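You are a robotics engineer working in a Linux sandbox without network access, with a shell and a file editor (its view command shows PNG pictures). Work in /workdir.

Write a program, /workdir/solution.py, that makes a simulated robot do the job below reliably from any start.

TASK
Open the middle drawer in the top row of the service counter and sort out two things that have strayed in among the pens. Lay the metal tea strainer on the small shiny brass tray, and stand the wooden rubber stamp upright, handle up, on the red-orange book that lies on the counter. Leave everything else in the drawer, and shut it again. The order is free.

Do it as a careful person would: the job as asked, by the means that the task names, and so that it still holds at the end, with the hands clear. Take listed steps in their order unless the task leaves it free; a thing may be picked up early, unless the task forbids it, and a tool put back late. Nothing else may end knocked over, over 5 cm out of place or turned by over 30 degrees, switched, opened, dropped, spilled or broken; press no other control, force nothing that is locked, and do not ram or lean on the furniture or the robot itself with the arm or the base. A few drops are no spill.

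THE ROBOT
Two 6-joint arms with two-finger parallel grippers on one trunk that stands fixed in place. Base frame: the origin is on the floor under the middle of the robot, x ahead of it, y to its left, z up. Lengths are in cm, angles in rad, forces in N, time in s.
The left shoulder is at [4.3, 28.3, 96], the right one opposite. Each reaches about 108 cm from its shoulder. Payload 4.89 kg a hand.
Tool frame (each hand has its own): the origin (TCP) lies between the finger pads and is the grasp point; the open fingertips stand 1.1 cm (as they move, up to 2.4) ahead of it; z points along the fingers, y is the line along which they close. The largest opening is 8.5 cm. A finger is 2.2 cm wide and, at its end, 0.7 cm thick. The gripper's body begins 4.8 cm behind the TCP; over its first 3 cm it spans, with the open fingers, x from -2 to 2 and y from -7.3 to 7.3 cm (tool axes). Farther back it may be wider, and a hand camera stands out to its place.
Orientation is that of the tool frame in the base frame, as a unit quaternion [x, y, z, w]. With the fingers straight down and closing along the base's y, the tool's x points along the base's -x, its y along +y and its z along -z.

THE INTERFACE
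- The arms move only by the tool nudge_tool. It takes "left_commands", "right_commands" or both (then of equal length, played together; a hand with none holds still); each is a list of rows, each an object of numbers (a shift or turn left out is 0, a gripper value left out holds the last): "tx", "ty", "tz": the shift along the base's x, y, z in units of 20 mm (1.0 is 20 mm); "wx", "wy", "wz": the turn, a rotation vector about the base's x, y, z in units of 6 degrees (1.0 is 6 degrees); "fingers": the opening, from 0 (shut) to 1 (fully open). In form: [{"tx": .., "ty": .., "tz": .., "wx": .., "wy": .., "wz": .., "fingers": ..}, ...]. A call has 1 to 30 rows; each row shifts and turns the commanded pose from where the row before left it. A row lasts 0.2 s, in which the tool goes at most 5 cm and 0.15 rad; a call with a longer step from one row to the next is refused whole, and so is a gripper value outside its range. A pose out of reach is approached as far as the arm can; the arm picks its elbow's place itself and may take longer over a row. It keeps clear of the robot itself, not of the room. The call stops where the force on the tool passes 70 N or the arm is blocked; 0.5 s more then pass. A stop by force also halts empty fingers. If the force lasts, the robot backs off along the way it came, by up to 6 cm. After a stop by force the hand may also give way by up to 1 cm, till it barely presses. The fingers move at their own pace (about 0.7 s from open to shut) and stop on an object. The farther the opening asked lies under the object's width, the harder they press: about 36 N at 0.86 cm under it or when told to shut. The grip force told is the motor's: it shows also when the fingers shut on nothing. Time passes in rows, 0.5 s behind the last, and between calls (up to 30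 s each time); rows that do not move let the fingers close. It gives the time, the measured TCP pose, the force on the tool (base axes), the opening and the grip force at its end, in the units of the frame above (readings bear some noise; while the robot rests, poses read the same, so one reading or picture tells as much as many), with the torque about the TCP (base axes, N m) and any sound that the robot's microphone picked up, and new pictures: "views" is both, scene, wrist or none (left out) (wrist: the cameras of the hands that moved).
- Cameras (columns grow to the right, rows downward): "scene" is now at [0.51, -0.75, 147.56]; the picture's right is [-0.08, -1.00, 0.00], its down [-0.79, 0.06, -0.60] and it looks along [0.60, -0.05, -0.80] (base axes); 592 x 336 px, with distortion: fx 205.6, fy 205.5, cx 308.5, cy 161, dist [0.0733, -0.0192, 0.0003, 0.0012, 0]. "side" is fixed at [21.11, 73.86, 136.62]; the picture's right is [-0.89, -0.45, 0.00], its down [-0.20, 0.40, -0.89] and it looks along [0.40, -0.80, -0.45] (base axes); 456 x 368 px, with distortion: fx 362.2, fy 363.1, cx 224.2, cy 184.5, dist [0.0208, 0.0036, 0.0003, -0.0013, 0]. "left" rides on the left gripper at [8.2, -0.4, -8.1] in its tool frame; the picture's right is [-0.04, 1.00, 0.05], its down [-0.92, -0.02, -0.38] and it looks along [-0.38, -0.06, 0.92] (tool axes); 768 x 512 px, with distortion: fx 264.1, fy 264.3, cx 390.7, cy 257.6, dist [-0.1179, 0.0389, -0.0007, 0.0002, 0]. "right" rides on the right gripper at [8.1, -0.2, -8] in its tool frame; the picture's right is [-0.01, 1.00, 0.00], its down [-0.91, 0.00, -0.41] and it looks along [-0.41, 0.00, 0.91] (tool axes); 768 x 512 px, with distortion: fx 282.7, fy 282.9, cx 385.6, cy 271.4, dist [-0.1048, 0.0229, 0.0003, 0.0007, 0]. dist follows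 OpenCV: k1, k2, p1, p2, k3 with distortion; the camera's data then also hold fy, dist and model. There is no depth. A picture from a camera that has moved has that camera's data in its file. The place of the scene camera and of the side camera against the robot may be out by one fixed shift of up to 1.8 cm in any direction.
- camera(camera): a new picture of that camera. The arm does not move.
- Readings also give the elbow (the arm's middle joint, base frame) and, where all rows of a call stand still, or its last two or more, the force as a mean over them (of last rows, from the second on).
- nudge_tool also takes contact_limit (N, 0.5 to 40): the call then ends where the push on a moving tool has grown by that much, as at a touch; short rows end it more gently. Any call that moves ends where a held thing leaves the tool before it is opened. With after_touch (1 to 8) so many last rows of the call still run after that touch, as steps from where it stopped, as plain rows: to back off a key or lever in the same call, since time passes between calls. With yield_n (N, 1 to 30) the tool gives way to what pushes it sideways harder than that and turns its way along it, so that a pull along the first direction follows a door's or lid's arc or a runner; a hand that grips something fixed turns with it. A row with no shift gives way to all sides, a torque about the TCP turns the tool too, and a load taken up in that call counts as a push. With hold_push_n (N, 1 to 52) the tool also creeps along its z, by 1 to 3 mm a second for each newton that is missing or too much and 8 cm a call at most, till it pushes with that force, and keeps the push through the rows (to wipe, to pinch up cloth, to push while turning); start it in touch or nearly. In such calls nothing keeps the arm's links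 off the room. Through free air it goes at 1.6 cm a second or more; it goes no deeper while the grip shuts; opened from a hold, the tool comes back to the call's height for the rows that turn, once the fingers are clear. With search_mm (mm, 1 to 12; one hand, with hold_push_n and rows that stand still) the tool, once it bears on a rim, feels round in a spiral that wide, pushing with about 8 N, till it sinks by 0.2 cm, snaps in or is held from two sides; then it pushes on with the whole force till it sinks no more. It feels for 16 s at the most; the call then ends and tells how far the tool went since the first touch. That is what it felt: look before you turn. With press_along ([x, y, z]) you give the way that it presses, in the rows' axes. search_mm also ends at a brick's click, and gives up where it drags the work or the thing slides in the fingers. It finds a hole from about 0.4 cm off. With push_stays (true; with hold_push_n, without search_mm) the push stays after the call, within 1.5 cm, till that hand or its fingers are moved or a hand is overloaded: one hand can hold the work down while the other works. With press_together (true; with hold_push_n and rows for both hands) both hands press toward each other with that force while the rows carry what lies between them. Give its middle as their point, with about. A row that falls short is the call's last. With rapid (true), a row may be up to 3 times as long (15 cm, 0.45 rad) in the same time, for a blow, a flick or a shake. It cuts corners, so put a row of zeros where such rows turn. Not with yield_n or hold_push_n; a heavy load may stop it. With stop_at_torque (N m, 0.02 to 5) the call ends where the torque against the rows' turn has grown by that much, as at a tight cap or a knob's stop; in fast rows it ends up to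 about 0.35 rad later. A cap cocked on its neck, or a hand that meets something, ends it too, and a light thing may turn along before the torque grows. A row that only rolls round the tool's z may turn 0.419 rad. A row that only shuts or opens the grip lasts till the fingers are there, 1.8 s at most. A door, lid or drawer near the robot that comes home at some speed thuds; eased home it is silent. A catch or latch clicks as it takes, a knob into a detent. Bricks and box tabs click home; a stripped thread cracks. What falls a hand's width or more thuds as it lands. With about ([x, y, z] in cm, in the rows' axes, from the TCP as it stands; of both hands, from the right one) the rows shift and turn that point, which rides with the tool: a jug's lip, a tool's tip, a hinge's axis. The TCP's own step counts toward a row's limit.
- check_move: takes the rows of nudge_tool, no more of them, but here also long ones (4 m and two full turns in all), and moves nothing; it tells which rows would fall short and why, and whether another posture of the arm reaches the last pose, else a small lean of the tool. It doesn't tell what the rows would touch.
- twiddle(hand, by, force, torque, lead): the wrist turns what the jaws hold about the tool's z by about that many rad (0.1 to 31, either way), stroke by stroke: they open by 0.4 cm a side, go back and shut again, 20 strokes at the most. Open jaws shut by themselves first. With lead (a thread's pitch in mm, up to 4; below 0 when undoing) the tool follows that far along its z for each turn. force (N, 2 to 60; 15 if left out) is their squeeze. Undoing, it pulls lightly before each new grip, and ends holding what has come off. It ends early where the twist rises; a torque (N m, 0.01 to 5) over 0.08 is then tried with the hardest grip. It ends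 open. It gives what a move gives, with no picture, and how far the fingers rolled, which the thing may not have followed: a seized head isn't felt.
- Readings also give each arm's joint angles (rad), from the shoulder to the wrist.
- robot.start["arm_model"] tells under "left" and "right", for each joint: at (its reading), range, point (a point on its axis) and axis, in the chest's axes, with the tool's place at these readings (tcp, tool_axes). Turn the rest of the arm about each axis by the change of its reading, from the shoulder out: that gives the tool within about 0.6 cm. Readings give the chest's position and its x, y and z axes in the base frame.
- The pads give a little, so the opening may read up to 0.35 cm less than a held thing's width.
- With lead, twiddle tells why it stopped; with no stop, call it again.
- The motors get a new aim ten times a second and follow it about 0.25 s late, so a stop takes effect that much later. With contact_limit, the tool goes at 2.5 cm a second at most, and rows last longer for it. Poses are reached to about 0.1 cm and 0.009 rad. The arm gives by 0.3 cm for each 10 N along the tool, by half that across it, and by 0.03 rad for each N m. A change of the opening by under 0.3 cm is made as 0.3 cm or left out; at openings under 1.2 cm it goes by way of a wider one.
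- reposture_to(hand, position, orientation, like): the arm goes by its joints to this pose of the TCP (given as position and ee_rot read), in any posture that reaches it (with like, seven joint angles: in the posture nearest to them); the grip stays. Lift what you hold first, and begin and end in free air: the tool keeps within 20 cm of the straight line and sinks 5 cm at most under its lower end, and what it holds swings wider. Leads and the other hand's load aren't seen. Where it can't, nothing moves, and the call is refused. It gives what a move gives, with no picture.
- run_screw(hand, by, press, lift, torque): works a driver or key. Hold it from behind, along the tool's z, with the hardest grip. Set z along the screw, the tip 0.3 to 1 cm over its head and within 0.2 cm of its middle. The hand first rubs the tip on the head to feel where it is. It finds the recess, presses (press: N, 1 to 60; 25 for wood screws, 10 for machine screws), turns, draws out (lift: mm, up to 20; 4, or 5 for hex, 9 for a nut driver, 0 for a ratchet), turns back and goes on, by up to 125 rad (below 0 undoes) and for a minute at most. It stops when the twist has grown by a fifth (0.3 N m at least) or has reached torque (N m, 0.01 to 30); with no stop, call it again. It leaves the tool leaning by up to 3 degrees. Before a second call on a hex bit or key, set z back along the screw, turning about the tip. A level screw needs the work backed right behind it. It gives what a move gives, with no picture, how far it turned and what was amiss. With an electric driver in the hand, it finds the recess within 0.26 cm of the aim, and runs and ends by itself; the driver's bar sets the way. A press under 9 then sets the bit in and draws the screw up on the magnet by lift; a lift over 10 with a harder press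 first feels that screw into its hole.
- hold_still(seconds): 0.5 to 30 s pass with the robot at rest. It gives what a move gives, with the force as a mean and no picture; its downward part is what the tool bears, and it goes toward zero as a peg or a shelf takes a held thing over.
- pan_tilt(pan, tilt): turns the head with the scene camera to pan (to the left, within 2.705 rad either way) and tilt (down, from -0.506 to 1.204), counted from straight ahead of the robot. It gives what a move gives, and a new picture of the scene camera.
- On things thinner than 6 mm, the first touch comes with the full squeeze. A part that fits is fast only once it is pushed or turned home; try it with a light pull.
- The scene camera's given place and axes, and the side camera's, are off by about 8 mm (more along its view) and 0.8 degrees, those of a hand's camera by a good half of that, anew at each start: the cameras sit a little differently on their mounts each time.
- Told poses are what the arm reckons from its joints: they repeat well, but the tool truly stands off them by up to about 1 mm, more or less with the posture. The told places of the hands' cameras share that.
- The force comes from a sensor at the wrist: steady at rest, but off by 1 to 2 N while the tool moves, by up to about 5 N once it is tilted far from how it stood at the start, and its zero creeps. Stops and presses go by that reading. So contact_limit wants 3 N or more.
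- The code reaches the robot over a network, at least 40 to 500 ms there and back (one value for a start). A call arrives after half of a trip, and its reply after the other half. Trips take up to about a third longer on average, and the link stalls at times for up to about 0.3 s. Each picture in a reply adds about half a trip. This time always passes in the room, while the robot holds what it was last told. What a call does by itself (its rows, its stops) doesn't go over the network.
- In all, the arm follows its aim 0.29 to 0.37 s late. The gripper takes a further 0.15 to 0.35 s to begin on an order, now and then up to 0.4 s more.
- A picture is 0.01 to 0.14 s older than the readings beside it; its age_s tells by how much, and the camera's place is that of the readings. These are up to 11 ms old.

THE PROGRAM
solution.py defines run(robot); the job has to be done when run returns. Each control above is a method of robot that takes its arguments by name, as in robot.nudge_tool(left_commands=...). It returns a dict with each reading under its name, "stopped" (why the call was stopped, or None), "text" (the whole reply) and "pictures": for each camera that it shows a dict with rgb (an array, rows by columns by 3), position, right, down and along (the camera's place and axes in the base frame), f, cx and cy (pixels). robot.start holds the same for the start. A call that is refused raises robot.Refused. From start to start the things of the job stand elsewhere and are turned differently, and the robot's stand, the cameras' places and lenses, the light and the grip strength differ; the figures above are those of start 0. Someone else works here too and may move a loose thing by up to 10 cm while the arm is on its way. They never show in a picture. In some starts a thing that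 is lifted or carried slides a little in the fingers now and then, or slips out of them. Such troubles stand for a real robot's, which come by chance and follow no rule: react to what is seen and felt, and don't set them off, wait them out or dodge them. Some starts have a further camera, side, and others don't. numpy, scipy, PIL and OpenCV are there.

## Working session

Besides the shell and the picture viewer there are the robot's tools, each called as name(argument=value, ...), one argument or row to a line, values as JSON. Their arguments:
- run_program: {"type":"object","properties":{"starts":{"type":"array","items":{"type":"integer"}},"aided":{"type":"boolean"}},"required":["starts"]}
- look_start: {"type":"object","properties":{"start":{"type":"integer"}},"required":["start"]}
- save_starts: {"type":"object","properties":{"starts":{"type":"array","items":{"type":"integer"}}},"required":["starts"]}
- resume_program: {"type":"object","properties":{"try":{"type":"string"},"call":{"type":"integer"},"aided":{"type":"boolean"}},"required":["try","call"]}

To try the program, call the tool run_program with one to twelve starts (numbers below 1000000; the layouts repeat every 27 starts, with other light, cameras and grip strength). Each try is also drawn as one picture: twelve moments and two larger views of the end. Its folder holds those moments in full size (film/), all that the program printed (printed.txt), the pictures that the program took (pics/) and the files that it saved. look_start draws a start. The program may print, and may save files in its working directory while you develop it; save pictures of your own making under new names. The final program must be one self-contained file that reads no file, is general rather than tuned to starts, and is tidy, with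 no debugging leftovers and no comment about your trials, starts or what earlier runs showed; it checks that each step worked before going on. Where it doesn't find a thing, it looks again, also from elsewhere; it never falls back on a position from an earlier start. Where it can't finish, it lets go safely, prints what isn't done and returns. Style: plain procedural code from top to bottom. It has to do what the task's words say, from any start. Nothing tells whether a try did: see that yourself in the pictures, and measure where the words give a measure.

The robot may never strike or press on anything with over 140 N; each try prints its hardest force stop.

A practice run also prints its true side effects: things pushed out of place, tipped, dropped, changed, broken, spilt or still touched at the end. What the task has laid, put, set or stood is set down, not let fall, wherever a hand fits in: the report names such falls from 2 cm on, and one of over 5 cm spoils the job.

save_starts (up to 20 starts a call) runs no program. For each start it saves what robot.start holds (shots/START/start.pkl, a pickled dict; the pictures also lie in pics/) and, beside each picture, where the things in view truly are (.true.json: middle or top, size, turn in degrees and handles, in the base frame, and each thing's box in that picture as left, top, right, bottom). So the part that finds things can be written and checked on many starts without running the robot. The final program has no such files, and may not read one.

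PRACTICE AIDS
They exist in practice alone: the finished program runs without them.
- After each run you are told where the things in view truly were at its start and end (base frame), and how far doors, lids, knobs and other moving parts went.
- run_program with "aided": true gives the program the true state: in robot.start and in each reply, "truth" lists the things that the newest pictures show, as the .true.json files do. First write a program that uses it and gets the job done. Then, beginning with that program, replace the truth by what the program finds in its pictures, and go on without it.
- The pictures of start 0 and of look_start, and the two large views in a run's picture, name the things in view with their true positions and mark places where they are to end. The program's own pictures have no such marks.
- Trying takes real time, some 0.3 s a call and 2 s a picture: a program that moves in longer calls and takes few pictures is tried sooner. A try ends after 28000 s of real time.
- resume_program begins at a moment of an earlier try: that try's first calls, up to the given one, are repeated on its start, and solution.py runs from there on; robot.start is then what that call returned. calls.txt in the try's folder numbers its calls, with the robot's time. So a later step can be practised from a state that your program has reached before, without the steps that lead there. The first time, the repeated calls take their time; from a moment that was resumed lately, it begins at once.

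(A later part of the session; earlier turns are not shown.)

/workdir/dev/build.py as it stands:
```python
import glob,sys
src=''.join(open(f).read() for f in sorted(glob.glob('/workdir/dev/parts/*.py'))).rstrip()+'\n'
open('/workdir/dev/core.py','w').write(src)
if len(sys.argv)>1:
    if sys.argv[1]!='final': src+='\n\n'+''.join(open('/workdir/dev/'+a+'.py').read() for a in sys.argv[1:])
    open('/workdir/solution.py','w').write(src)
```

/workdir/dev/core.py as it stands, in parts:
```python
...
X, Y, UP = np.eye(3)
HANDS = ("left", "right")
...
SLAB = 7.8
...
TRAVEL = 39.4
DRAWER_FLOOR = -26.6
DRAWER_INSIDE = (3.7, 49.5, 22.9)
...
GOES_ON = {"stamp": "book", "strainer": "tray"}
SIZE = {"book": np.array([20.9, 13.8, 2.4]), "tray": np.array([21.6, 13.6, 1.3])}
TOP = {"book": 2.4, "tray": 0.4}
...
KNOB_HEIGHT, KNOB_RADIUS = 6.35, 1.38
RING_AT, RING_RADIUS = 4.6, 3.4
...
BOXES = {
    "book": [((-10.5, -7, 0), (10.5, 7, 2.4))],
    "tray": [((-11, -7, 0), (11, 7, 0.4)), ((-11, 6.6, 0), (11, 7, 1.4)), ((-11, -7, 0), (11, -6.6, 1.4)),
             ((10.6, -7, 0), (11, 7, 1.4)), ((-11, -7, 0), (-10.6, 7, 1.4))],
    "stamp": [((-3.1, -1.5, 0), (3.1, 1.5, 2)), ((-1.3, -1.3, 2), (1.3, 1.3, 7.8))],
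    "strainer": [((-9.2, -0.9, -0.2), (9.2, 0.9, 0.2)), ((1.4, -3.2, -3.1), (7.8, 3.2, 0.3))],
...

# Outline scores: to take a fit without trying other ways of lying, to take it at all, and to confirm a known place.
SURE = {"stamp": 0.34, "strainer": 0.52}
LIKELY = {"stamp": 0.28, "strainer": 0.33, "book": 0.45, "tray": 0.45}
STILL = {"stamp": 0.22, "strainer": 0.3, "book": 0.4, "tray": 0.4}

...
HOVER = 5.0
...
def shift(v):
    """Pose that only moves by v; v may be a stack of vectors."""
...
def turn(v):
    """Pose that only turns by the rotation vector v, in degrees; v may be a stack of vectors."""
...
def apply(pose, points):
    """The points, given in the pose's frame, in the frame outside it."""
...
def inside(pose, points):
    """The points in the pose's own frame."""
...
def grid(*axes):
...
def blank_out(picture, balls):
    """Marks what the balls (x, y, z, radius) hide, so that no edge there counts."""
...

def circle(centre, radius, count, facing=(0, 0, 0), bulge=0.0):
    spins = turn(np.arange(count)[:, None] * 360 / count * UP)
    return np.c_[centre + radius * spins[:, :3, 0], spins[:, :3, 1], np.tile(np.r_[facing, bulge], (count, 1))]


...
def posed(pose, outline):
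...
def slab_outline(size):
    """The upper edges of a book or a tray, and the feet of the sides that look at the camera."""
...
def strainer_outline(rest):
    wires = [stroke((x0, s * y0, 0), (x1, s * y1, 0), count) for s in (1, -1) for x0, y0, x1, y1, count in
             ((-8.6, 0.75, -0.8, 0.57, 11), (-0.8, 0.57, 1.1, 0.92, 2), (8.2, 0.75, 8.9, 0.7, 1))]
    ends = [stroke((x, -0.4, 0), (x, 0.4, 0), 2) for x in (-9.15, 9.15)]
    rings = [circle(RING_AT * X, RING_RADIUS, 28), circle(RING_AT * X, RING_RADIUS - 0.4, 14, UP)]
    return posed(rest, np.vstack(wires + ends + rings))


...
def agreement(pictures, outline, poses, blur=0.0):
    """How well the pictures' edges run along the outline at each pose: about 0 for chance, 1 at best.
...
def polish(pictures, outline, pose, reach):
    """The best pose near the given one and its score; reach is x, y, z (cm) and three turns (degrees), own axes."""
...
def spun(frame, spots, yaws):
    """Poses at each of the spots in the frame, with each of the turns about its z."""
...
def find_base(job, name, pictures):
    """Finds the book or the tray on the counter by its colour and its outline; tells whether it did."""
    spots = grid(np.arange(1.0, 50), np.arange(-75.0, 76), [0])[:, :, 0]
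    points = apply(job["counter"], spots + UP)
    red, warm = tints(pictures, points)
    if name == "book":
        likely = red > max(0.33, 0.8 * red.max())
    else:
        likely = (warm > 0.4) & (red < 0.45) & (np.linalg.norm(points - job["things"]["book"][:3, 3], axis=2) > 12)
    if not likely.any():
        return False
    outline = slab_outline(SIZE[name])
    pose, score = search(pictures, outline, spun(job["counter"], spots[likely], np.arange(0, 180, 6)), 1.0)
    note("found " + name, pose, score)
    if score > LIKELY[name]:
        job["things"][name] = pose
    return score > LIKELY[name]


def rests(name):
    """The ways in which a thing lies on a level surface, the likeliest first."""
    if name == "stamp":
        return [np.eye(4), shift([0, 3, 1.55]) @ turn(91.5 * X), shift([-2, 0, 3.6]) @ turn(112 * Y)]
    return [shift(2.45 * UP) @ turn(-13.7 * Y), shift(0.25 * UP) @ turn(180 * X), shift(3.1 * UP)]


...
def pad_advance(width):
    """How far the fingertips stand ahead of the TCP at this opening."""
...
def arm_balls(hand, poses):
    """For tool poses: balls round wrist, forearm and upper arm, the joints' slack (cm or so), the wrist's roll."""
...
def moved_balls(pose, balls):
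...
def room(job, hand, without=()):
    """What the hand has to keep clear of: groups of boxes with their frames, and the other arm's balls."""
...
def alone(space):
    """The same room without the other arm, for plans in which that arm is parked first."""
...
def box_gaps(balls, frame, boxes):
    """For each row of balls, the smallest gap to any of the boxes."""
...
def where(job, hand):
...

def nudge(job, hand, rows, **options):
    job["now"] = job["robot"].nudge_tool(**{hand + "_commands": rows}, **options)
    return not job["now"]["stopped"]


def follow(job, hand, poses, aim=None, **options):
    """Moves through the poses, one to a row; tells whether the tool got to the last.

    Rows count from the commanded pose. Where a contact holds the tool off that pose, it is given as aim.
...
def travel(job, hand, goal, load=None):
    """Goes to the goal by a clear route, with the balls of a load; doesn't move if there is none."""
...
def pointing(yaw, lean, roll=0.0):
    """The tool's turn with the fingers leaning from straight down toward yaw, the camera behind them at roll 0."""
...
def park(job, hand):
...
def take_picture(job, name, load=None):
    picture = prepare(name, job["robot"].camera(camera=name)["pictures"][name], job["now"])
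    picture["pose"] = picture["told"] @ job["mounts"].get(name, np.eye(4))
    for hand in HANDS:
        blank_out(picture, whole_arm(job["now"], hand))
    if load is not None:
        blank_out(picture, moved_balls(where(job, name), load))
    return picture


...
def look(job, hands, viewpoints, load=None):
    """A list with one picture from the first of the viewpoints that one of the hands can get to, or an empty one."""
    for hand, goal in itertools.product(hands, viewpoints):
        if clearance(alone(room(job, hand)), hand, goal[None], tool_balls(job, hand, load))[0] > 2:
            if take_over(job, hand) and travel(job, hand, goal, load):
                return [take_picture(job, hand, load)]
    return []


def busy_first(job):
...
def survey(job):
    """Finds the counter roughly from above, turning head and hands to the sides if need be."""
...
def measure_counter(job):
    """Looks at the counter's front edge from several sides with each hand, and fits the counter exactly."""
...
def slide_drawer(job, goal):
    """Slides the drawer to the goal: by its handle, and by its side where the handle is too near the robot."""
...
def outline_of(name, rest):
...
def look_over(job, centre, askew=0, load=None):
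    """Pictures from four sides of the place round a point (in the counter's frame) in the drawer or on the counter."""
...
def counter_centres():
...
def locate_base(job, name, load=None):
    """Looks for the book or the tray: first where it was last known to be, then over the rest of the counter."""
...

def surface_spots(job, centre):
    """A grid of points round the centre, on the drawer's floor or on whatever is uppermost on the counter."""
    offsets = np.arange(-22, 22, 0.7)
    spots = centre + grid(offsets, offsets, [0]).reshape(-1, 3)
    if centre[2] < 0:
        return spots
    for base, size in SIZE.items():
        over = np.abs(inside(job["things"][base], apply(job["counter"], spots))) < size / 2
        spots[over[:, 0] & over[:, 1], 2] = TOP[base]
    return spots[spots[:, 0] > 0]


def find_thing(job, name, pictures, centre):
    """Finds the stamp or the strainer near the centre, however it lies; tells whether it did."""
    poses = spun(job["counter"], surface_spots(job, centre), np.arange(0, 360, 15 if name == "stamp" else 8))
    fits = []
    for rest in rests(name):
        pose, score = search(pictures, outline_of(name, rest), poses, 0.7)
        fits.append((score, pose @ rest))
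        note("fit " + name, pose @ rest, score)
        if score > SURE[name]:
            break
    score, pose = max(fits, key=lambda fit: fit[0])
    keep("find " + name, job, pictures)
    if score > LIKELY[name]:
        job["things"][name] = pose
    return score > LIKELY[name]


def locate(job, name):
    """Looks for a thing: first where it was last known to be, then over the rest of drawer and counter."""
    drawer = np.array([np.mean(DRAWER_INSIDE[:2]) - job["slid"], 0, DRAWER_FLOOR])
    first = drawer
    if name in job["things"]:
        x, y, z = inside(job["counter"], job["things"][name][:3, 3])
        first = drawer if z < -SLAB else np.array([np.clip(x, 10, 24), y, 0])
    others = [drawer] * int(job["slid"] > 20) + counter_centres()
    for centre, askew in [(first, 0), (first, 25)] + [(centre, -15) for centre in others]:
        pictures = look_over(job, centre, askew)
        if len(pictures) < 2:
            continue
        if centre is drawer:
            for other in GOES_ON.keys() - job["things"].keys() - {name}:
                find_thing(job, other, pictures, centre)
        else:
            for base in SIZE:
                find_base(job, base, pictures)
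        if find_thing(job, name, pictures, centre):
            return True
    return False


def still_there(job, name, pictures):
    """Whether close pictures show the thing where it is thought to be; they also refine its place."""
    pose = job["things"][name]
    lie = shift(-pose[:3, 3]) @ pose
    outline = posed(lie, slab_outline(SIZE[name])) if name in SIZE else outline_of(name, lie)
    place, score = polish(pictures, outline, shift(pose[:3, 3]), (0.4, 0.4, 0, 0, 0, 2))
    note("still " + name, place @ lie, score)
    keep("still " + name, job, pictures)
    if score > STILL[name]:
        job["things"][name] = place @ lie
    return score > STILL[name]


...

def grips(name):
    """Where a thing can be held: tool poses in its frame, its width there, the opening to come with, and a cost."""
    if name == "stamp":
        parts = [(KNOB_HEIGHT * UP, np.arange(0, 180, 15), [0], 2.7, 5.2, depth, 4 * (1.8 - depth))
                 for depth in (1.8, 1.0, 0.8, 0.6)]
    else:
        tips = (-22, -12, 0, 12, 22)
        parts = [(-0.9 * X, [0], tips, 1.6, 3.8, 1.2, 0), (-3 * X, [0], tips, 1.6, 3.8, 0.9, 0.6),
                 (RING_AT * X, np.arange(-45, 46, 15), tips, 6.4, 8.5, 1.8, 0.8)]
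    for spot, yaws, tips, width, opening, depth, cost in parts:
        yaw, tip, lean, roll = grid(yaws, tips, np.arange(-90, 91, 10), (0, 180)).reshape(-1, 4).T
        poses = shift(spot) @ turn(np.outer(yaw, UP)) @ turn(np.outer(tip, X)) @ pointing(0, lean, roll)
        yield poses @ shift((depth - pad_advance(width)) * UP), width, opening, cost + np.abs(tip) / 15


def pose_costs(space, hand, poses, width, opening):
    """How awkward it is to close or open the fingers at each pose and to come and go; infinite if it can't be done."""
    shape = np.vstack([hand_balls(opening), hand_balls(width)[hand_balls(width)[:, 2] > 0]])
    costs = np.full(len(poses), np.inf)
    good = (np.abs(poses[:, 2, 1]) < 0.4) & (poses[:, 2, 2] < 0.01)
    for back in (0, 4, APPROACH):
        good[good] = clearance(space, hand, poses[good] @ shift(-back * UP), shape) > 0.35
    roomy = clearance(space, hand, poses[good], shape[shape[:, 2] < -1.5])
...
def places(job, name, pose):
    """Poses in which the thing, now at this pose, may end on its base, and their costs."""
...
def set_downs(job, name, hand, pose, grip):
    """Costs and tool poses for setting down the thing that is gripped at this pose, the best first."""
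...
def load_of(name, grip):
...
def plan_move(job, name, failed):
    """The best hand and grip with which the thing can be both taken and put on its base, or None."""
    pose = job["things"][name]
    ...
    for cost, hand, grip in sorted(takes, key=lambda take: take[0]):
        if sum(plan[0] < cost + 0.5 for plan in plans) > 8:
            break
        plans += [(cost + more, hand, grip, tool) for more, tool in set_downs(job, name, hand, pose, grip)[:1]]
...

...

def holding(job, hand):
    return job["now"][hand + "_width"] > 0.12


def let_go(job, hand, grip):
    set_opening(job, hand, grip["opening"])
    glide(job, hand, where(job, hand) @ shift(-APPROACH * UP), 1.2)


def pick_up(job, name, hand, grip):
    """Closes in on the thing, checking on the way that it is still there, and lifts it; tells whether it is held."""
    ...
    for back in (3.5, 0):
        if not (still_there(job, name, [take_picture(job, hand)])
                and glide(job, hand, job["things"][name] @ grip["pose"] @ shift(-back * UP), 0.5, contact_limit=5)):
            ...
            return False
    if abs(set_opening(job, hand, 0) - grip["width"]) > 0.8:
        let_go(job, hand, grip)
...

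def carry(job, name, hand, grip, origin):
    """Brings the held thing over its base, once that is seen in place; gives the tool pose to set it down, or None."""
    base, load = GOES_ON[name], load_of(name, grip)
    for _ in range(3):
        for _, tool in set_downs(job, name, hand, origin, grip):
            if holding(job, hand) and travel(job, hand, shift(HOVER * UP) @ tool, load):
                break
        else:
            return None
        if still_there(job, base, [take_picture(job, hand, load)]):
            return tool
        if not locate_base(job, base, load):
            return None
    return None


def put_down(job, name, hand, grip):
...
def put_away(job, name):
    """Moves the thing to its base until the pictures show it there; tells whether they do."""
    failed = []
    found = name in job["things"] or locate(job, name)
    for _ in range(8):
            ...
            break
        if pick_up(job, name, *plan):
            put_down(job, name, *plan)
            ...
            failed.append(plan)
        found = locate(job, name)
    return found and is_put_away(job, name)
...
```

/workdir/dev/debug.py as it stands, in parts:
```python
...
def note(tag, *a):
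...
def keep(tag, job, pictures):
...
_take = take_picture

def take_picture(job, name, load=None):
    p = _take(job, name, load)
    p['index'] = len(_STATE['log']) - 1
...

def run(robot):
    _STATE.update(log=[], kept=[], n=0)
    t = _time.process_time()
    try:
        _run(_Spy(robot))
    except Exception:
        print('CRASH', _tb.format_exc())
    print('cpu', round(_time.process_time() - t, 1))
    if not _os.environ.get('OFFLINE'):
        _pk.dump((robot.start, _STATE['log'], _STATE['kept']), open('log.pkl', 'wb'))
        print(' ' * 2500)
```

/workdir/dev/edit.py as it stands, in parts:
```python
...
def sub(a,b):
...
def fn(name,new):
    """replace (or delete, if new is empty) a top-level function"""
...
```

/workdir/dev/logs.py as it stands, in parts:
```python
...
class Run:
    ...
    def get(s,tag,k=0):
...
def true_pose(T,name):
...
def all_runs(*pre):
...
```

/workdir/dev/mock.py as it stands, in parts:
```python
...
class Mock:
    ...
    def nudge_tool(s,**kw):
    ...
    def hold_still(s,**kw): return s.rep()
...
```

```bash
cd /workdir/dev && cp -r parts parts_v12 && cat > e3.py <<'E'
from edit import *
sub('''# Outline scores: to take a fit without trying other ways of lying, to take it at all, and to confirm a known place.
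SURE = {"stamp": 0.34, "strainer": 0.52}
LIKELY = {"stamp": 0.28, "strainer": 0.33, "book": 0.45, "tray": 0.45}
STILL = {"stamp": 0.22, "strainer": 0.3, "book": 0.4, "tray": 0.4}''',
'''# Outline scores: to take a fit without looking farther, to take it at all, and to confirm a known place.
SURE = {"stamp": 0.25, "strainer": 0.3}
LIKELY = {"stamp": 0.2, "strainer": 0.24, "book": 0.3, "tray": 0.3}
STILL = {"stamp": 0.2, "strainer": 0.3, "book": 0.3, "tray": 0.35}''')
fn('search','''
def evidence(pictures, outline, pose, earlier):
    """The agreement at a pose, less what any crowd of edges would give, and what earlier pictures showed already."""
    crowd = agreement(pictures, outline, pose[None], 0.8) + np.maximum(agreement(earlier, outline, pose[None]), 0)
    return (agreement(pictures, outline, pose[None]) - crowd / 2)[0]


def search(pictures, outline, poses, gap, earlier=()):
    """The best fit among level poses that lie on a grid with this gap, and the evidence for it."""
    scores = agreement(pictures, outline, poses, 0.35 * gap)
    leading = np.argsort(-scores)[:4000]
    poses = poses[leading]
    scores = scores[leading] - 0.7 * np.maximum(agreement(earlier, outline, poses, 0.35 * gap), 0)
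    fits = []
    for _ in range(4):
        best = poses[np.argmax(scores)]
        pose = polish(pictures, outline, best, (gap, gap, 0, 0, 0, 6))[0]
        fits.append((pose, evidence(pictures, outline, pose, earlier)))
        alike = (np.linalg.norm(poses[:, :3, 3] - best[:3, 3], axis=1) < 2.5) & (poses[:, :3, 0] @ best[:3, 0] > 0.9)
        scores[alike] = -1
    return best_fit(fits)


def best_fit(fits):
    return max(fits, key=lambda fit: fit[1])
''')
sub('''spun(job["counter"], spots[likely], np.arange(0, 180, 6)), 1.0)''','''poses, 1.0)''')
sub('''    outline = slab_outline(SIZE[name])
    pose, score = search(pictures, outline,''','''    poses = spun(job["counter"], spots[ndimage.binary_dilation(likely, iterations=4)], np.arange(0, 180, 6))
    pose, score = search(pictures, slab_outline(SIZE[name]),''')
sub(''', shift(0.25 * UP) @ turn(180 * X), shift(3.1 * UP)]''',''', shift(0.25 * UP) @ turn(180 * X)]''')
sub('def take_picture(job, name, load=None):','def take_picture(job, name):')
sub('''    if load is not None:
        blank_out(picture, moved_balls(where(job, name), load))
''','')
sub('return [take_picture(job, hand, load)]','return [take_picture(job, hand)]')
fn('surface_spots','''
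def surface_spots(job, centre):
    """A grid of points on the drawer's floor, or round the centre on whatever is uppermost on the counter."""
    if centre[2] < 0:
        front, back, half = DRAWER_INSIDE
        return grid(np.arange(front + 1, back - 1, 0.7) - job["slid"], np.arange(1 - half, half - 1, 0.7), [centre[2]])
    offsets = np.arange(-20, 20, 0.7)
    spots = centre + grid(offsets, offsets, [0]).reshape(-1, 3)
    for base, size in SIZE.items():
        over = np.abs(inside(job["things"][base], apply(job["counter"], spots))) < size / 2
        spots[over[:, 0] & over[:, 1], 2] = TOP[base]
    return spots[spots[:, 0] > 0]
''')
fn('find_thing','''
def fit_thing(job, name, pictures, centre):
    """The likeliest pose of the stamp or the strainer near the centre, however it lies, and the evidence for it."""
    poses = spun(job["counter"], surface_spots(job, centre), np.arange(0, 360, 15 if name == "stamp" else 8))
    earlier = job["album"]["left"] + job["album"]["right"] if centre[2] == 0 else []
    fits = []
    for rest in rests(name):
        outline = outline_of(name, rest)
        level, score = search(pictures, outline, poses, 0.7, earlier)
        tilted = polish(pictures, outline, level, (0.7, 0.7, 1, 10, 10, 4))[0]
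        fits += [(level @ rest, score), (tilted @ rest, evidence(pictures, outline, tilted, earlier) - 0.07)]
    note("fit " + name, *best_fit(fits), [f[1] for f in fits])
    keep("find " + name, job, pictures)
    return best_fit(fits)
''')
fn('locate','''
def locate(job, name):
    """Looks for a thing: first where it was last known to be, then over the rest of drawer and counter."""
    first = drawer = np.array([np.mean(DRAWER_INSIDE[:2]) - job["slid"], 0, DRAWER_FLOOR])
    if name in job["things"]:
        x, y, z = inside(job["counter"], job["things"][name][:3, 3])
        first = drawer if z < -SLAB else np.array([np.clip(x, 10, 24), y, 0])
    fits = [(None, LIKELY[name])]
    for centre, askew in [(first, 0), (first, 25)] + [(centre, -15) for centre in [drawer] + counter_centres()]:
        pictures = look_over(job, centre, askew)
        if len(pictures) < 2:
            continue
        if centre is drawer:
            for other in GOES_ON.keys() - job["things"].keys() - {name}:
                job["things"][other] = fit_thing(job, other, pictures, centre)[0]
        elif centre is first:
            find_base(job, GOES_ON[name], pictures)
        fits.append(fit_thing(job, name, pictures, centre))
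        if fits[-1][1] > SURE[name]:
            break
    pose = best_fit(fits)[0]
    if pose is not None:
        job["things"][name] = pose
    return pose is not None
''')
fn('still_there','''
def still_there(job, name, hand, misses):
    """Whether the hand's camera shows the thing where it is thought to be, both lengthwise and crosswise.

    The more often a fresh look was needed before (misses), the less is asked of this one, which may be a poor view.
    """
    pose, pictures = job["things"][name], [take_picture(job, hand)]
    lie = shift(-pose[:3, 3]) @ pose
    outline = posed(lie, slab_outline(SIZE[name])) if name in SIZE else outline_of(name, lie)
    place = polish(pictures, outline, shift(pose[:3, 3]), (0.4, 0.4, 0, 0, 0, 2))[0]
    lengthwise = np.abs(outline[:, 3:6] @ lie[:3, 0]) > 0.7
    score = min(agreement(pictures, outline[part], place[None])[0] for part in (lengthwise, ~lengthwise))
    note("still " + name, place @ lie, score)
    keep("still " + name, job, pictures)
    if score > STILL[name] and name in GOES_ON:
        job["things"][name] = place @ lie
    return score >= STILL[name] * (1 - misses / 3)
''')
sub('''def pick_up(job, name, hand, grip):''','''def pick_up(job, name, hand, grip, misses):''')
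sub('still_there(job, name, [take_picture(job, hand)])','still_there(job, name, hand, misses)')
sub('pick_up(job, name, *plan):','pick_up(job, name, *plan, len(failed)):')
sub('''- grip["width"]) > 0.8:''','''- grip["width"]) > 0.5:''')
fn('carry','''
def carry(job, name, hand, grip, origin):
    """Brings the held thing over its place, once its base is seen there; gives the tool pose to set it down, or None."""
    base, load = GOES_ON[name], load_of(name, grip)
    confirmed = False
    for _ in range(4):
        tools = [tool for _, tool in set_downs(job, name, hand, origin, grip)]
        tool = next((t for t in tools if holding(job, hand) and travel(job, hand, shift(HOVER * UP) @ t, load)), None)
        if tool is None or confirmed or still_there(job, base, hand, 0):
            return tool
        before = job["things"][base]
        if not locate_base(job, base, load):
            return None
        confirmed = np.linalg.norm((job["things"][base] - before)[:3, 3]) < 1
    return None
''')
fn('holding','''
def holding(job, hand):
    """Whether something keeps the fingers apart, after they have had time to shut."""
    if job["now"]["stopped"]:
        job["now"] = job["robot"].hold_still(seconds=0.8)
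    return job["now"][hand + "_width"] > 0.12
''')
sub('found = name in job["things"] or locate(job, name)','found = locate(job, name)')
fn('nudge','''
def nudge(job, hand, rows, **options):
    try:
        job["now"] = job["robot"].nudge_tool(**{hand + "_commands": rows}, **options)
    except job["robot"].Refused:
        return False
    return not job["now"]["stopped"]
''')
fn('work','''
def work(job, done):
    """Does the steps in turn and notes of each whether it is seen to be done."""
    if not (survey(job) and measure_counter(job)):
        print("The counter wasn't found.")
        return
    for base in SIZE:
        if not (find_base(job, base, job["album"]["left"] + job["album"]["right"]) or locate_base(job, base)):
            print(f"The {base} wasn't found.")
            return
    if slide_drawer(job, TRAVEL) or job["slid"] > 20:
        for count, name in enumerate(list(GOES_ON) * 2):
            done[name] = put_away(job, name)
            if count > 1 and done["stamp"] and done["strainer"]:
                break
    job["things"] = {name: pose for name, pose in job["things"].items() if pose[2, 3] > job["counter"][2, 3] - SLAB}
    done["drawer"] = slide_drawer(job, 0)
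    for hand in busy_first(job):
        park(job, hand)
''')
fn('run','''
def run(robot):
    job = {"robot": robot, "now": robot.start, "hand": "right", "counter": None, "slid": 8.0, "things": {},
           "mounts": {}, "album": {hand: [] for hand in HANDS}}
    steps = {"stamp": "standing the stamp on the book", "strainer": "laying the strainer on the tray",
             "drawer": "shutting the drawer"}
    done = dict.fromkeys(steps, False)
    work(job, done)
    undone = [steps[name] for name in steps if not done[name]]
    print("Not done: " + ", ".join(undone) + "." if undone else "All done.")
''')
E
python3 e3.py && python3 - <<'E'
s=open('/workdir/dev/debug.py').read()
s=s.replace("def take_picture(job, name, load=None):\n    p = _take(job, name, load)","def take_picture(job, name):\n    p = _take(job, name)")
open('/workdir/dev/debug.py','w').write(s)
E
python3 build.py && cat > t26.py <<'E'
from logs import *
import time
last=[]; core.note=lambda *a:last.append(a)
for d in all_runs('011','012')[int(sys.argv[1])::2]:
    r=Run(d); st,T,m,album=r.get('counter'); job=dict(st,things={},album={'left':album,'right':[]}); print(d[-8:],end=' ')
    for n in SIZE: find_base(job,n,album); print('%.2f/%.1f'%(last[-1][2],np.linalg.norm((last[-1][1]-true_pose(T,n))[:2,3])),end=' ')
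    for tag,k in (('find stamp',0),('find stamp',1),('find strainer',-1)):
        st,T,m,ps=r.get(tag,k); job.update(st); job['things']=dict(st['things']); print('|',end=' ')
        if k==0: centre=np.array([np.mean(DRAWER_INSIDE[:2])-job['slid'],0,DRAWER_FLOOR])
        else:
            x,y,z=inside(job['counter'],job['things'][tag[5:]][:3,3]); centre=np.array([np.clip(x,10,24),y,0])
            for n in SIZE:
                last.clear(); find_base(job,n,ps); print(n[0]+('%.2f/%.1f'%(last[-1][2],np.linalg.norm((last[-1][1]-true_pose(T,n))[:2,3])) if last else '-'),end=' ')
        for n in GOES_ON:
            t=time.time(); P,s=fit_thing(job,n,ps,centre); print('%.2f/%.1f/%d'%(s,np.linalg.norm((P-true_pose(T,n))[:3,3]),np.argmax(last[-1][3])),end=' ')
    print('%.1fs'%(time.time()-t),flush=True)
E
python3 t26.py 0 > o0.txt 2>&1 & python3 t26.py 1 > o1.txt 2>&1; wait; cat o0.txt o1.txt
```

```text
2_start0 0.48/0.1 0.45/0.1 | 0.30/0.1/0 0.39/0.1/0 | b0.55/0.0 t0.47/0.1 0.29/0.3/0 0.17/63.1/2 | b0.54/0.2 t0.48/0.3 0.15/31.6/4 0.44/0.1/0 4.2s
2_start8 0.46/0.1 0.43/0.2 | 0.39/0.1/0 0.33/0.1/0 | b0.55/0.1 t0.20/59.7 0.35/0.3/0 0.13/54.1/2 | b0.48/0.3 t0.49/0.2 0.14/46.9/0 0.35/0.1/0 3.5s
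_start10 0.47/0.2 0.43/0.1 | 0.35/0.1/0 0.44/0.1/0 | b0.56/0.0 t0.29/0.5 0.31/0.3/0 0.17/47.5/2 | b0.43/0.3 t0.47/0.1 0.14/42.1/0 0.32/0.1/0 3.4s
_start15 0.49/0.1 0.44/0.1 | 0.45/0.1/0 0.49/0.1/0 | b0.58/0.2 t0.47/0.3 0.40/0.4/0 0.14/52.3/2 | b0.54/0.2 t0.54/0.0 0.17/35.5/4 0.42/0.2/3 3.4s
_start17 0.51/0.1 0.45/0.1 | 0.39/0.2/0 0.45/0.3/0 | b0.58/0.1 t0.41/0.1 0.26/0.3/0 0.18/60.9/2 | b0.57/0.2 t0.49/0.2 0.19/30.2/2 0.43/0.1/3 3.5s
_start20 0.48/0.1 0.47/0.1 | 0.32/0.1/0 0.38/0.1/0 | b0.57/0.0 t0.38/0.4 0.29/0.2/0 0.13/59.9/2 | b0.53/0.1 t0.50/0.2 0.16/39.4/5 0.46/0.2/0 3.8s
_start22 0.50/0.1 0.45/0.1 | 0.38/0.1/0 0.46/0.3/0 | b0.55/0.1 t0.21/0.8 0.30/0.2/0 0.12/56.4/2 | b0.39/0.1 t0.53/0.1 0.16/43.6/4 0.43/0.1/3 3.6s
_start24 0.50/0.1 0.41/0.1 | 0.29/0.1/0 0.42/0.2/0 | b0.55/0.2 t0.44/0.6 0.27/0.2/0 0.13/51.0/2 | b0.56/0.1 t0.49/0.1 0.16/51.3/4 0.38/0.1/0 3.9s
_start26 0.51/0.2 0.44/0.2 | 0.39/0.2/0 0.37/0.3/0 | b0.58/0.1 t0.47/0.1 0.33/0.3/0 0.16/68.4/2 | b0.53/0.1 t0.51/0.1 0.17/42.3/4 0.38/0.1/0 4.0s
2_start6 0.51/0.2 0.42/0.1 | 0.39/0.1/0 0.53/0.1/0 | b0.62/0.2 t0.18/57.9 0.34/0.4/0 0.15/44.8/2 | b0.35/0.4 t0.47/0.1 0.14/47.6/4 0.41/0.1/0 3.7s
2_start9 0.50/0.2 0.45/0.2 | 0.33/0.2/0 0.47/0.3/0 | b0.59/0.2 t0.46/0.1 0.33/0.4/0 0.17/55.7/2 | b0.56/0.1 t0.49/0.0 0.15/26.6/4 0.42/0.1/0 3.3s
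_start11 0.49/0.1 0.45/0.1 | 0.35/0.1/0 0.31/0.2/0 | b0.56/0.1 t0.37/0.3 0.30/0.3/0 0.13/61.8/2 | b0.53/0.2 t0.51/0.2 0.14/57.0/2 0.38/0.0/0 3.1s
_start16 0.52/0.2 0.44/0.1 | 0.36/0.1/0 0.43/0.2/0 | b0.59/0.1 t0.48/0.4 0.33/0.2/0 0.19/34.8/2 | b0.56/0.0 t0.45/0.1 0.15/27.0/2 0.43/0.2/0 3.3s
_start18 0.49/0.1 0.43/0.0 | 0.33/0.2/0 0.42/0.2/0 | b0.55/0.1 t0.46/0.2 0.27/0.2/0 0.15/59.4/2 | b0.52/0.2 t0.46/0.0 0.14/22.7/4 0.34/0.2/0 3.3s
_start21 0.50/0.1 0.44/0.0 | 0.37/0.1/0 0.41/0.2/0 | b0.56/0.1 t0.47/0.1 0.32/0.3/0 0.15/57.6/2 | b0.53/0.1 t0.46/0.1 0.14/22.2/2 0.36/0.1/0 3.9s
_start23 0.52/0.1 0.46/0.1 | 0.32/0.0/0 0.42/0.2/0 | b0.58/0.2 t0.31/0.7 0.30/0.2/0 0.14/47.5/2 | b0.53/0.2 t0.52/0.0 0.18/42.7/4 0.39/0.1/0 3.2s
_start25 0.50/0.0 0.42/0.3 | 0.28/0.1/0 0.44/0.1/0 | b0.59/0.1 t0.47/0.4 0.32/0.3/0 0.18/55.5/2 | b0.54/0.1 t0.50/0.1 0.18/24.2/4 0.41/0.1/3 4.2s
```

```bash
cd /workdir/dev && cat > e4.py <<'E'
from edit import *
sub('circle(RING_AT * X, RING_RADIUS - 0.4, 14, UP)','circle(RING_AT * X, RING_RADIUS - 0.4, 14)')
sub('def circle(centre, radius, count, facing=(0, 0, 0), bulge=0.0):','def circle(centre, radius, count, bulge=0.0):')
sub('np.tile(np.r_[facing, bulge], (count, 1))','np.tile([0, 0, 0, bulge], (count, 1))')
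sub('''    fits = []
    for rest in rests(name):
        outline = outline_of(name, rest)
        level, score = search(pictures, outline, poses, 0.7, earlier)
        tilted = polish(pictures, outline, level, (0.7, 0.7, 1, 10, 10, 4))[0]
        fits += [(level @ rest, score), (tilted @ rest, evidence(pictures, outline, tilted, earlier) - 0.07)]
''','''    fits = []
    for rank, rest in enumerate(rests(name)):
        outline = outline_of(name, rest)
        level, score = search(pictures, outline, poses, 0.7, earlier)
        fits.append((level @ rest, score))
        if score > SURE[name]:
            break
        tilted = polish(pictures, outline, level, (0.7, 0.7, 1, 10, 10, 4))[0]
        fits.append((tilted @ rest, evidence(pictures, outline, tilted, earlier) - 0.05 - 0.02 * rank))
''')
fn('grips','''
def grips(name):
    """Where a thing can be held: tool poses in its frame, its width there, the opening to come with, and costs.

    The tool is turned about the thing's z (yaws), tipped sideways (tips) and leaned between the fingers (leans).
    The fingertips reach past the spot by the depth; shallow grips are for a thing that has fallen over.
    """
    leans, tips, round_ring = np.arange(-120, 121, 10), (-20, -10, 0, 10, 20), np.arange(-45, 46, 15)
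    if name == "stamp":
        parts = [(KNOB_HEIGHT * UP, np.arange(0, 180, 15), [0], leans, 2.7, 5.2, 1.8, 0)]
        parts += [(KNOB_HEIGHT * UP, (80, 90, 100), tips, leans, 2.7, 4.4, depth, 8 - 4 * depth) for depth in (0.6, 0.9)]
        parts += [((2.2 * end, 0, 1), [90 + 90 * end], (-90, 90), leans[leans >= 0], 1.95, 3.6, 0.5, 0) for end in (1, -1)]
    else:
        parts = [(-0.9 * X, [0], tips, leans, 1.6, 3.8, 1.2, 0), (-3 * X, [0], tips, leans, 1.6, 3.8, 0.9, 0.6),
                 (RING_AT * X, round_ring, tips, leans, 6.4, 8.5, 1.8, 0.8)]
        parts += [((RING_AT, 0, -up), round_ring, [180], leans, 6.1, 8.5, 0.5, 2 * up) for up in (0.7, 1.1)]
    for spot, *angles, width, opening, depth, cost in parts:
        yaw, tip, lean, roll = grid(*angles, (0, 180)).reshape(-1, 4).T
        poses = shift(spot) @ turn(np.outer(yaw, UP)) @ turn(np.outer(tip, X)) @ pointing(0, lean, roll)
        askew = np.abs(np.sin(np.radians(tip)))
        yield poses @ shift((depth - pad_advance(width)) * UP), width, opening, cost + 4 * askew
''')
fn('set_downs','''
def stopovers(job, name):
    """Poses at the counter's front in which a thing can be set down for a better grip, and their costs."""
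    poses = spun(job["counter"], grid((9, 15), np.arange(-40, 41, 10), [0]), np.arange(0, 360, 30))
    gaps = [box_gaps(moved_balls(poses, np.array([[0, 0, 0, 12.0]])), job["things"][base], BOXES[base]) for base in SIZE]
    cost = 20 + 0.05 * np.linalg.norm(poses[:, :2, 3], axis=1) + np.maximum(-np.min(gaps, 0), 0)
    poses = [poses @ rest for rest in rests(name)[:2]]
    return np.concatenate(poses), np.r_[cost, cost + 25 - 15 * poses[1][:, :3, 2] @ job["counter"][:3, 0]]


def set_downs(job, name, hand, pose, grip):
    """Costs and tool poses for setting down the thing that is gripped at this pose, the best first."""
    for poses, costs in (places(job, name, pose), stopovers(job, name)):
        tools = poses @ grip["pose"]
        costs += pose_costs(alone(room(job, hand, (name,))), hand, tools, grip["width"], grip["opening"])
        _, slack, rolls = arm_balls(hand, shift(HOVER * UP) @ tools)
        costs += np.where(slack > 0, 0.2 * np.abs(rolls - arm_balls(hand, (pose @ grip["pose"])[None])[2]), np.inf)
        if np.isfinite(costs).any():
            break
    return [(costs[i], tools[i]) for i in np.argsort(costs)[:6] if np.isfinite(costs[i])]
''')
sub('''        if sum(plan[0] < cost + 0.5 for plan in plans) > 8:
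''','''        if sum(plan[0] < cost + 0.5 for plan in plans) > 8 or len(plans) > 250:
''')
E
python3 e4.py; python3 build.py; python3 t24.py 0 stamp,1,counter stamp,1,drawer > o0.txt 2>&1 & python3 t24.py 1 stamp,2,counter strainer,1,counter > o1.txt 2>&1; wait; cat o0.txt o1.txt
```

```text
stamp,1,counter {'ok': 40, 'via': 11, 'no take': 3} 285s 8:t[ 21  19 122] 8:t[24 17 97] 10:t[ 32  24 -43]
stamp,1,drawer {'no take': 4, 'via': 22, 'ok': 28} 277s 0:t[ 8 -1  0] 19:t[  38  -17 -176] 7:t[ 30 -22 153] 22:t[35 21 17]
stamp,2,counter {'no place': 17, 'via': 29, 'ok': 5, 'no take': 3} 44s 0:p[ 17  15 162] 5:p[ 17  22 173] 8:t[  29   20 -166] 10:p[ 19  18 122] 12:p[ 18  22 128] 13:p[  4   8 121] 14:p[  8  14 110] 15:p[ 28  22 142] 17:p[19 19 58] 18:p[  9   7 119] 1:p[25 21 93] 4:t[ 21  16 167] 6:p[27  8 45] 9:p[ 15   7 170]
strainer,1,counter {'ok': 53, 'no take': 1} 59s 6:t[ 15 -26  17]
```

```bash
cd /workdir/dev && cat > e5.py <<'E'
from edit import *
fn('stopovers','''
def stopovers(job, name):
    """Poses at the counter's front in which a thing can be set down for a better grip, and their costs.

    A stamp that can't be stood up at once is best laid with its foot toward the robot.
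    """
    spots = spun(job["counter"], grid((9, 15), np.arange(-40, 41, 10), [0]), np.arange(0, 360, 30))
    usual, fallen = rests(name)[:2]
    poses = np.concatenate([spots @ rest for rest in (usual, fallen, fallen @ turn(180 * UP))])
    around = moved_balls(poses, np.array([[0, 0, 3, 10.0]]))
    crowded = -np.minimum(np.min([box_gaps(around, job["things"][base], BOXES[base]) for base in SIZE], 0), 0)
    awkward = (poses[:, 2, 2] < 0.5) * (25 - 15 * poses[:, :3, 2] @ job["counter"][:3, 0])
    return poses, 20 + 0.05 * np.linalg.norm(poses[:, :2, 3], axis=1) + crowded + awkward
''')
E
python3 e5.py; python3 build.py debug; python3 mock.py ../runs/012_start9 | grep -av "^  call" | cut -c1-150 | tail -22
cat > brief.sh <<'E'
#!/bin/bash
for d in /workdir/runs/$1_*; do echo -n "${d##*_}: "; grep -a "NOTE.*\(still\|plan\|no route\|fit \)\|slip\|done\|CRASH\|cpu\|REFUSED\|HOOK\|left the\|Error" $d/printed.txt | sed 's/NOTE [0-9]* //; s/TRUE.*//; s/<[^>]*>//g; s/([^)]*)//; s/strainer/R/; s/stamp/S/; s/  */ /g' | cut -c1-60| awk '{printf "%s|", $0} END {print ""}' | cut -c1-${2:-400}; done
E
chmod +x brief.sh
```

```text
NOTE 409 fit strainer <[72.29 -7.91 60.85] yaw -95.8 tilt 13.7> 0.26 (0.26 0.22 0.25 0.20)  TRUE [84.1, -4.2, 87.8] 139.0 3
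NOTE 421 fit strainer <[84.29 -4.21 87.85] yaw 138.2 tilt 13.7> 0.27 (0.27 0.23 0.20 0.19)  TRUE [84.1, -4.2, 87.8] 139.0 3
NOTE 435 fit strainer <[110.97 -32.91  87.45] yaw 143.0 tilt 13.7> 0.13 (0.13 0.12 0.07 -0.02)  TRUE [84.1, -4.2, 87.8] 139.0 3
NOTE 449 fit strainer <[86.27 27.55 85.25] yaw -176.8 tilt 180.0> 0.15 (0.15 0.11 0.15 0.10)  TRUE [70.9, -17.1, 60.8] 161.0 3
NOTE 449 plan strainer right 0.99 1.60 <[ 61.3  -19.69  61.78] yaw 87.2 tilt 156.3> <[82.87 -3.79 88.78] yaw 139.7 tilt 156.3> 50 14 
NOTE 455 still strainer <[ 61.44 -20.87  60.85] yaw -95.5 tilt 13.7> 0.09  TRUE [70.9, -17.1, 60.8] 161.0 3
NOTE 468 fit strainer <[ 70.66 -17.16  60.85] yaw 160.7 tilt 13.7> 0.46 (0.46)  TRUE [70.9, -17.1, 60.8] 161.0 3
NOTE 468 plan strainer right 1.63 6.40 <[ 66.44 -15.68  61.95] yaw 147.2 tilt 162.9> <[80.51 -1.79 88.95] yaw 126.2 tilt 162.9> 186 13 
NOTE 472 still strainer <[ 70.66 -17.14  60.85] yaw 160.5 tilt 13.7> 0.67  TRUE [70.9, -17.1, 60.8] 161.0 3
NOTE 474 still strainer <[ 70.51 -17.3   60.85] yaw 158.5 tilt 13.7> 0.28  TRUE [70.9, -17.1, 60.8] 161.0 3
NOTE 490 fit strainer <[ 70.65 -17.14  60.85] yaw 160.7 tilt 13.7> 0.43 (0.43)  TRUE [70.9, -17.1, 60.8] 161.0 3
NOTE 490 plan strainer left 1.82 6.40 <[ 66.43 -15.66  61.95] yaw 147.2 tilt 162.9> <[80.51 -1.79 88.95] yaw 126.2 tilt 162.9> 186 14 
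NOTE 496 still strainer <[ 70.85 -17.24  60.85] yaw 160.3 tilt 13.7> 0.64  TRUE [70.9, -17.1, 60.8] 161.0 3
NOTE 498 still strainer <[ 70.97 -17.34  60.85] yaw 160.1 tilt 13.7> 0.59  TRUE [70.9, -17.1, 60.8] 161.0 3
NOTE 506 still tray <[84.16 -4.8  85.  ] yaw 140.1 tilt 0.0> 0.66  TRUE [84.1, -4.8, 85.8] 140.0 0
NOTE 522 found tray <[84.1  -4.77 85.  ] yaw 140.0 tilt 0.0> 0.49  TRUE [84.1, -4.8, 85.8] 140.0 0
NOTE 522 fit strainer <[84.27 -4.19 87.85] yaw 138.6 tilt 13.7> 0.42 (0.42)  TRUE [84.1, -4.2, 87.8] 139.0 3
NOTE 522 options ((left wall_hold (8 1 15) 20.95) (left wall_hold (8 1 0) 21.45) (right wall_hold (8 -1 15) 20.95)) 
NOTE 530 options ((left handle_hold 90 0.00) (left handle_hold -90 0.00) (right handle_hold 90 0.00)) 
NOTE 547 handle <[65.53  0.23 69.43] yaw 4.4 tilt 0.0> 0.61  ERR [-0.07 -0.07  0.03]
All done.
cpu 148.0
```

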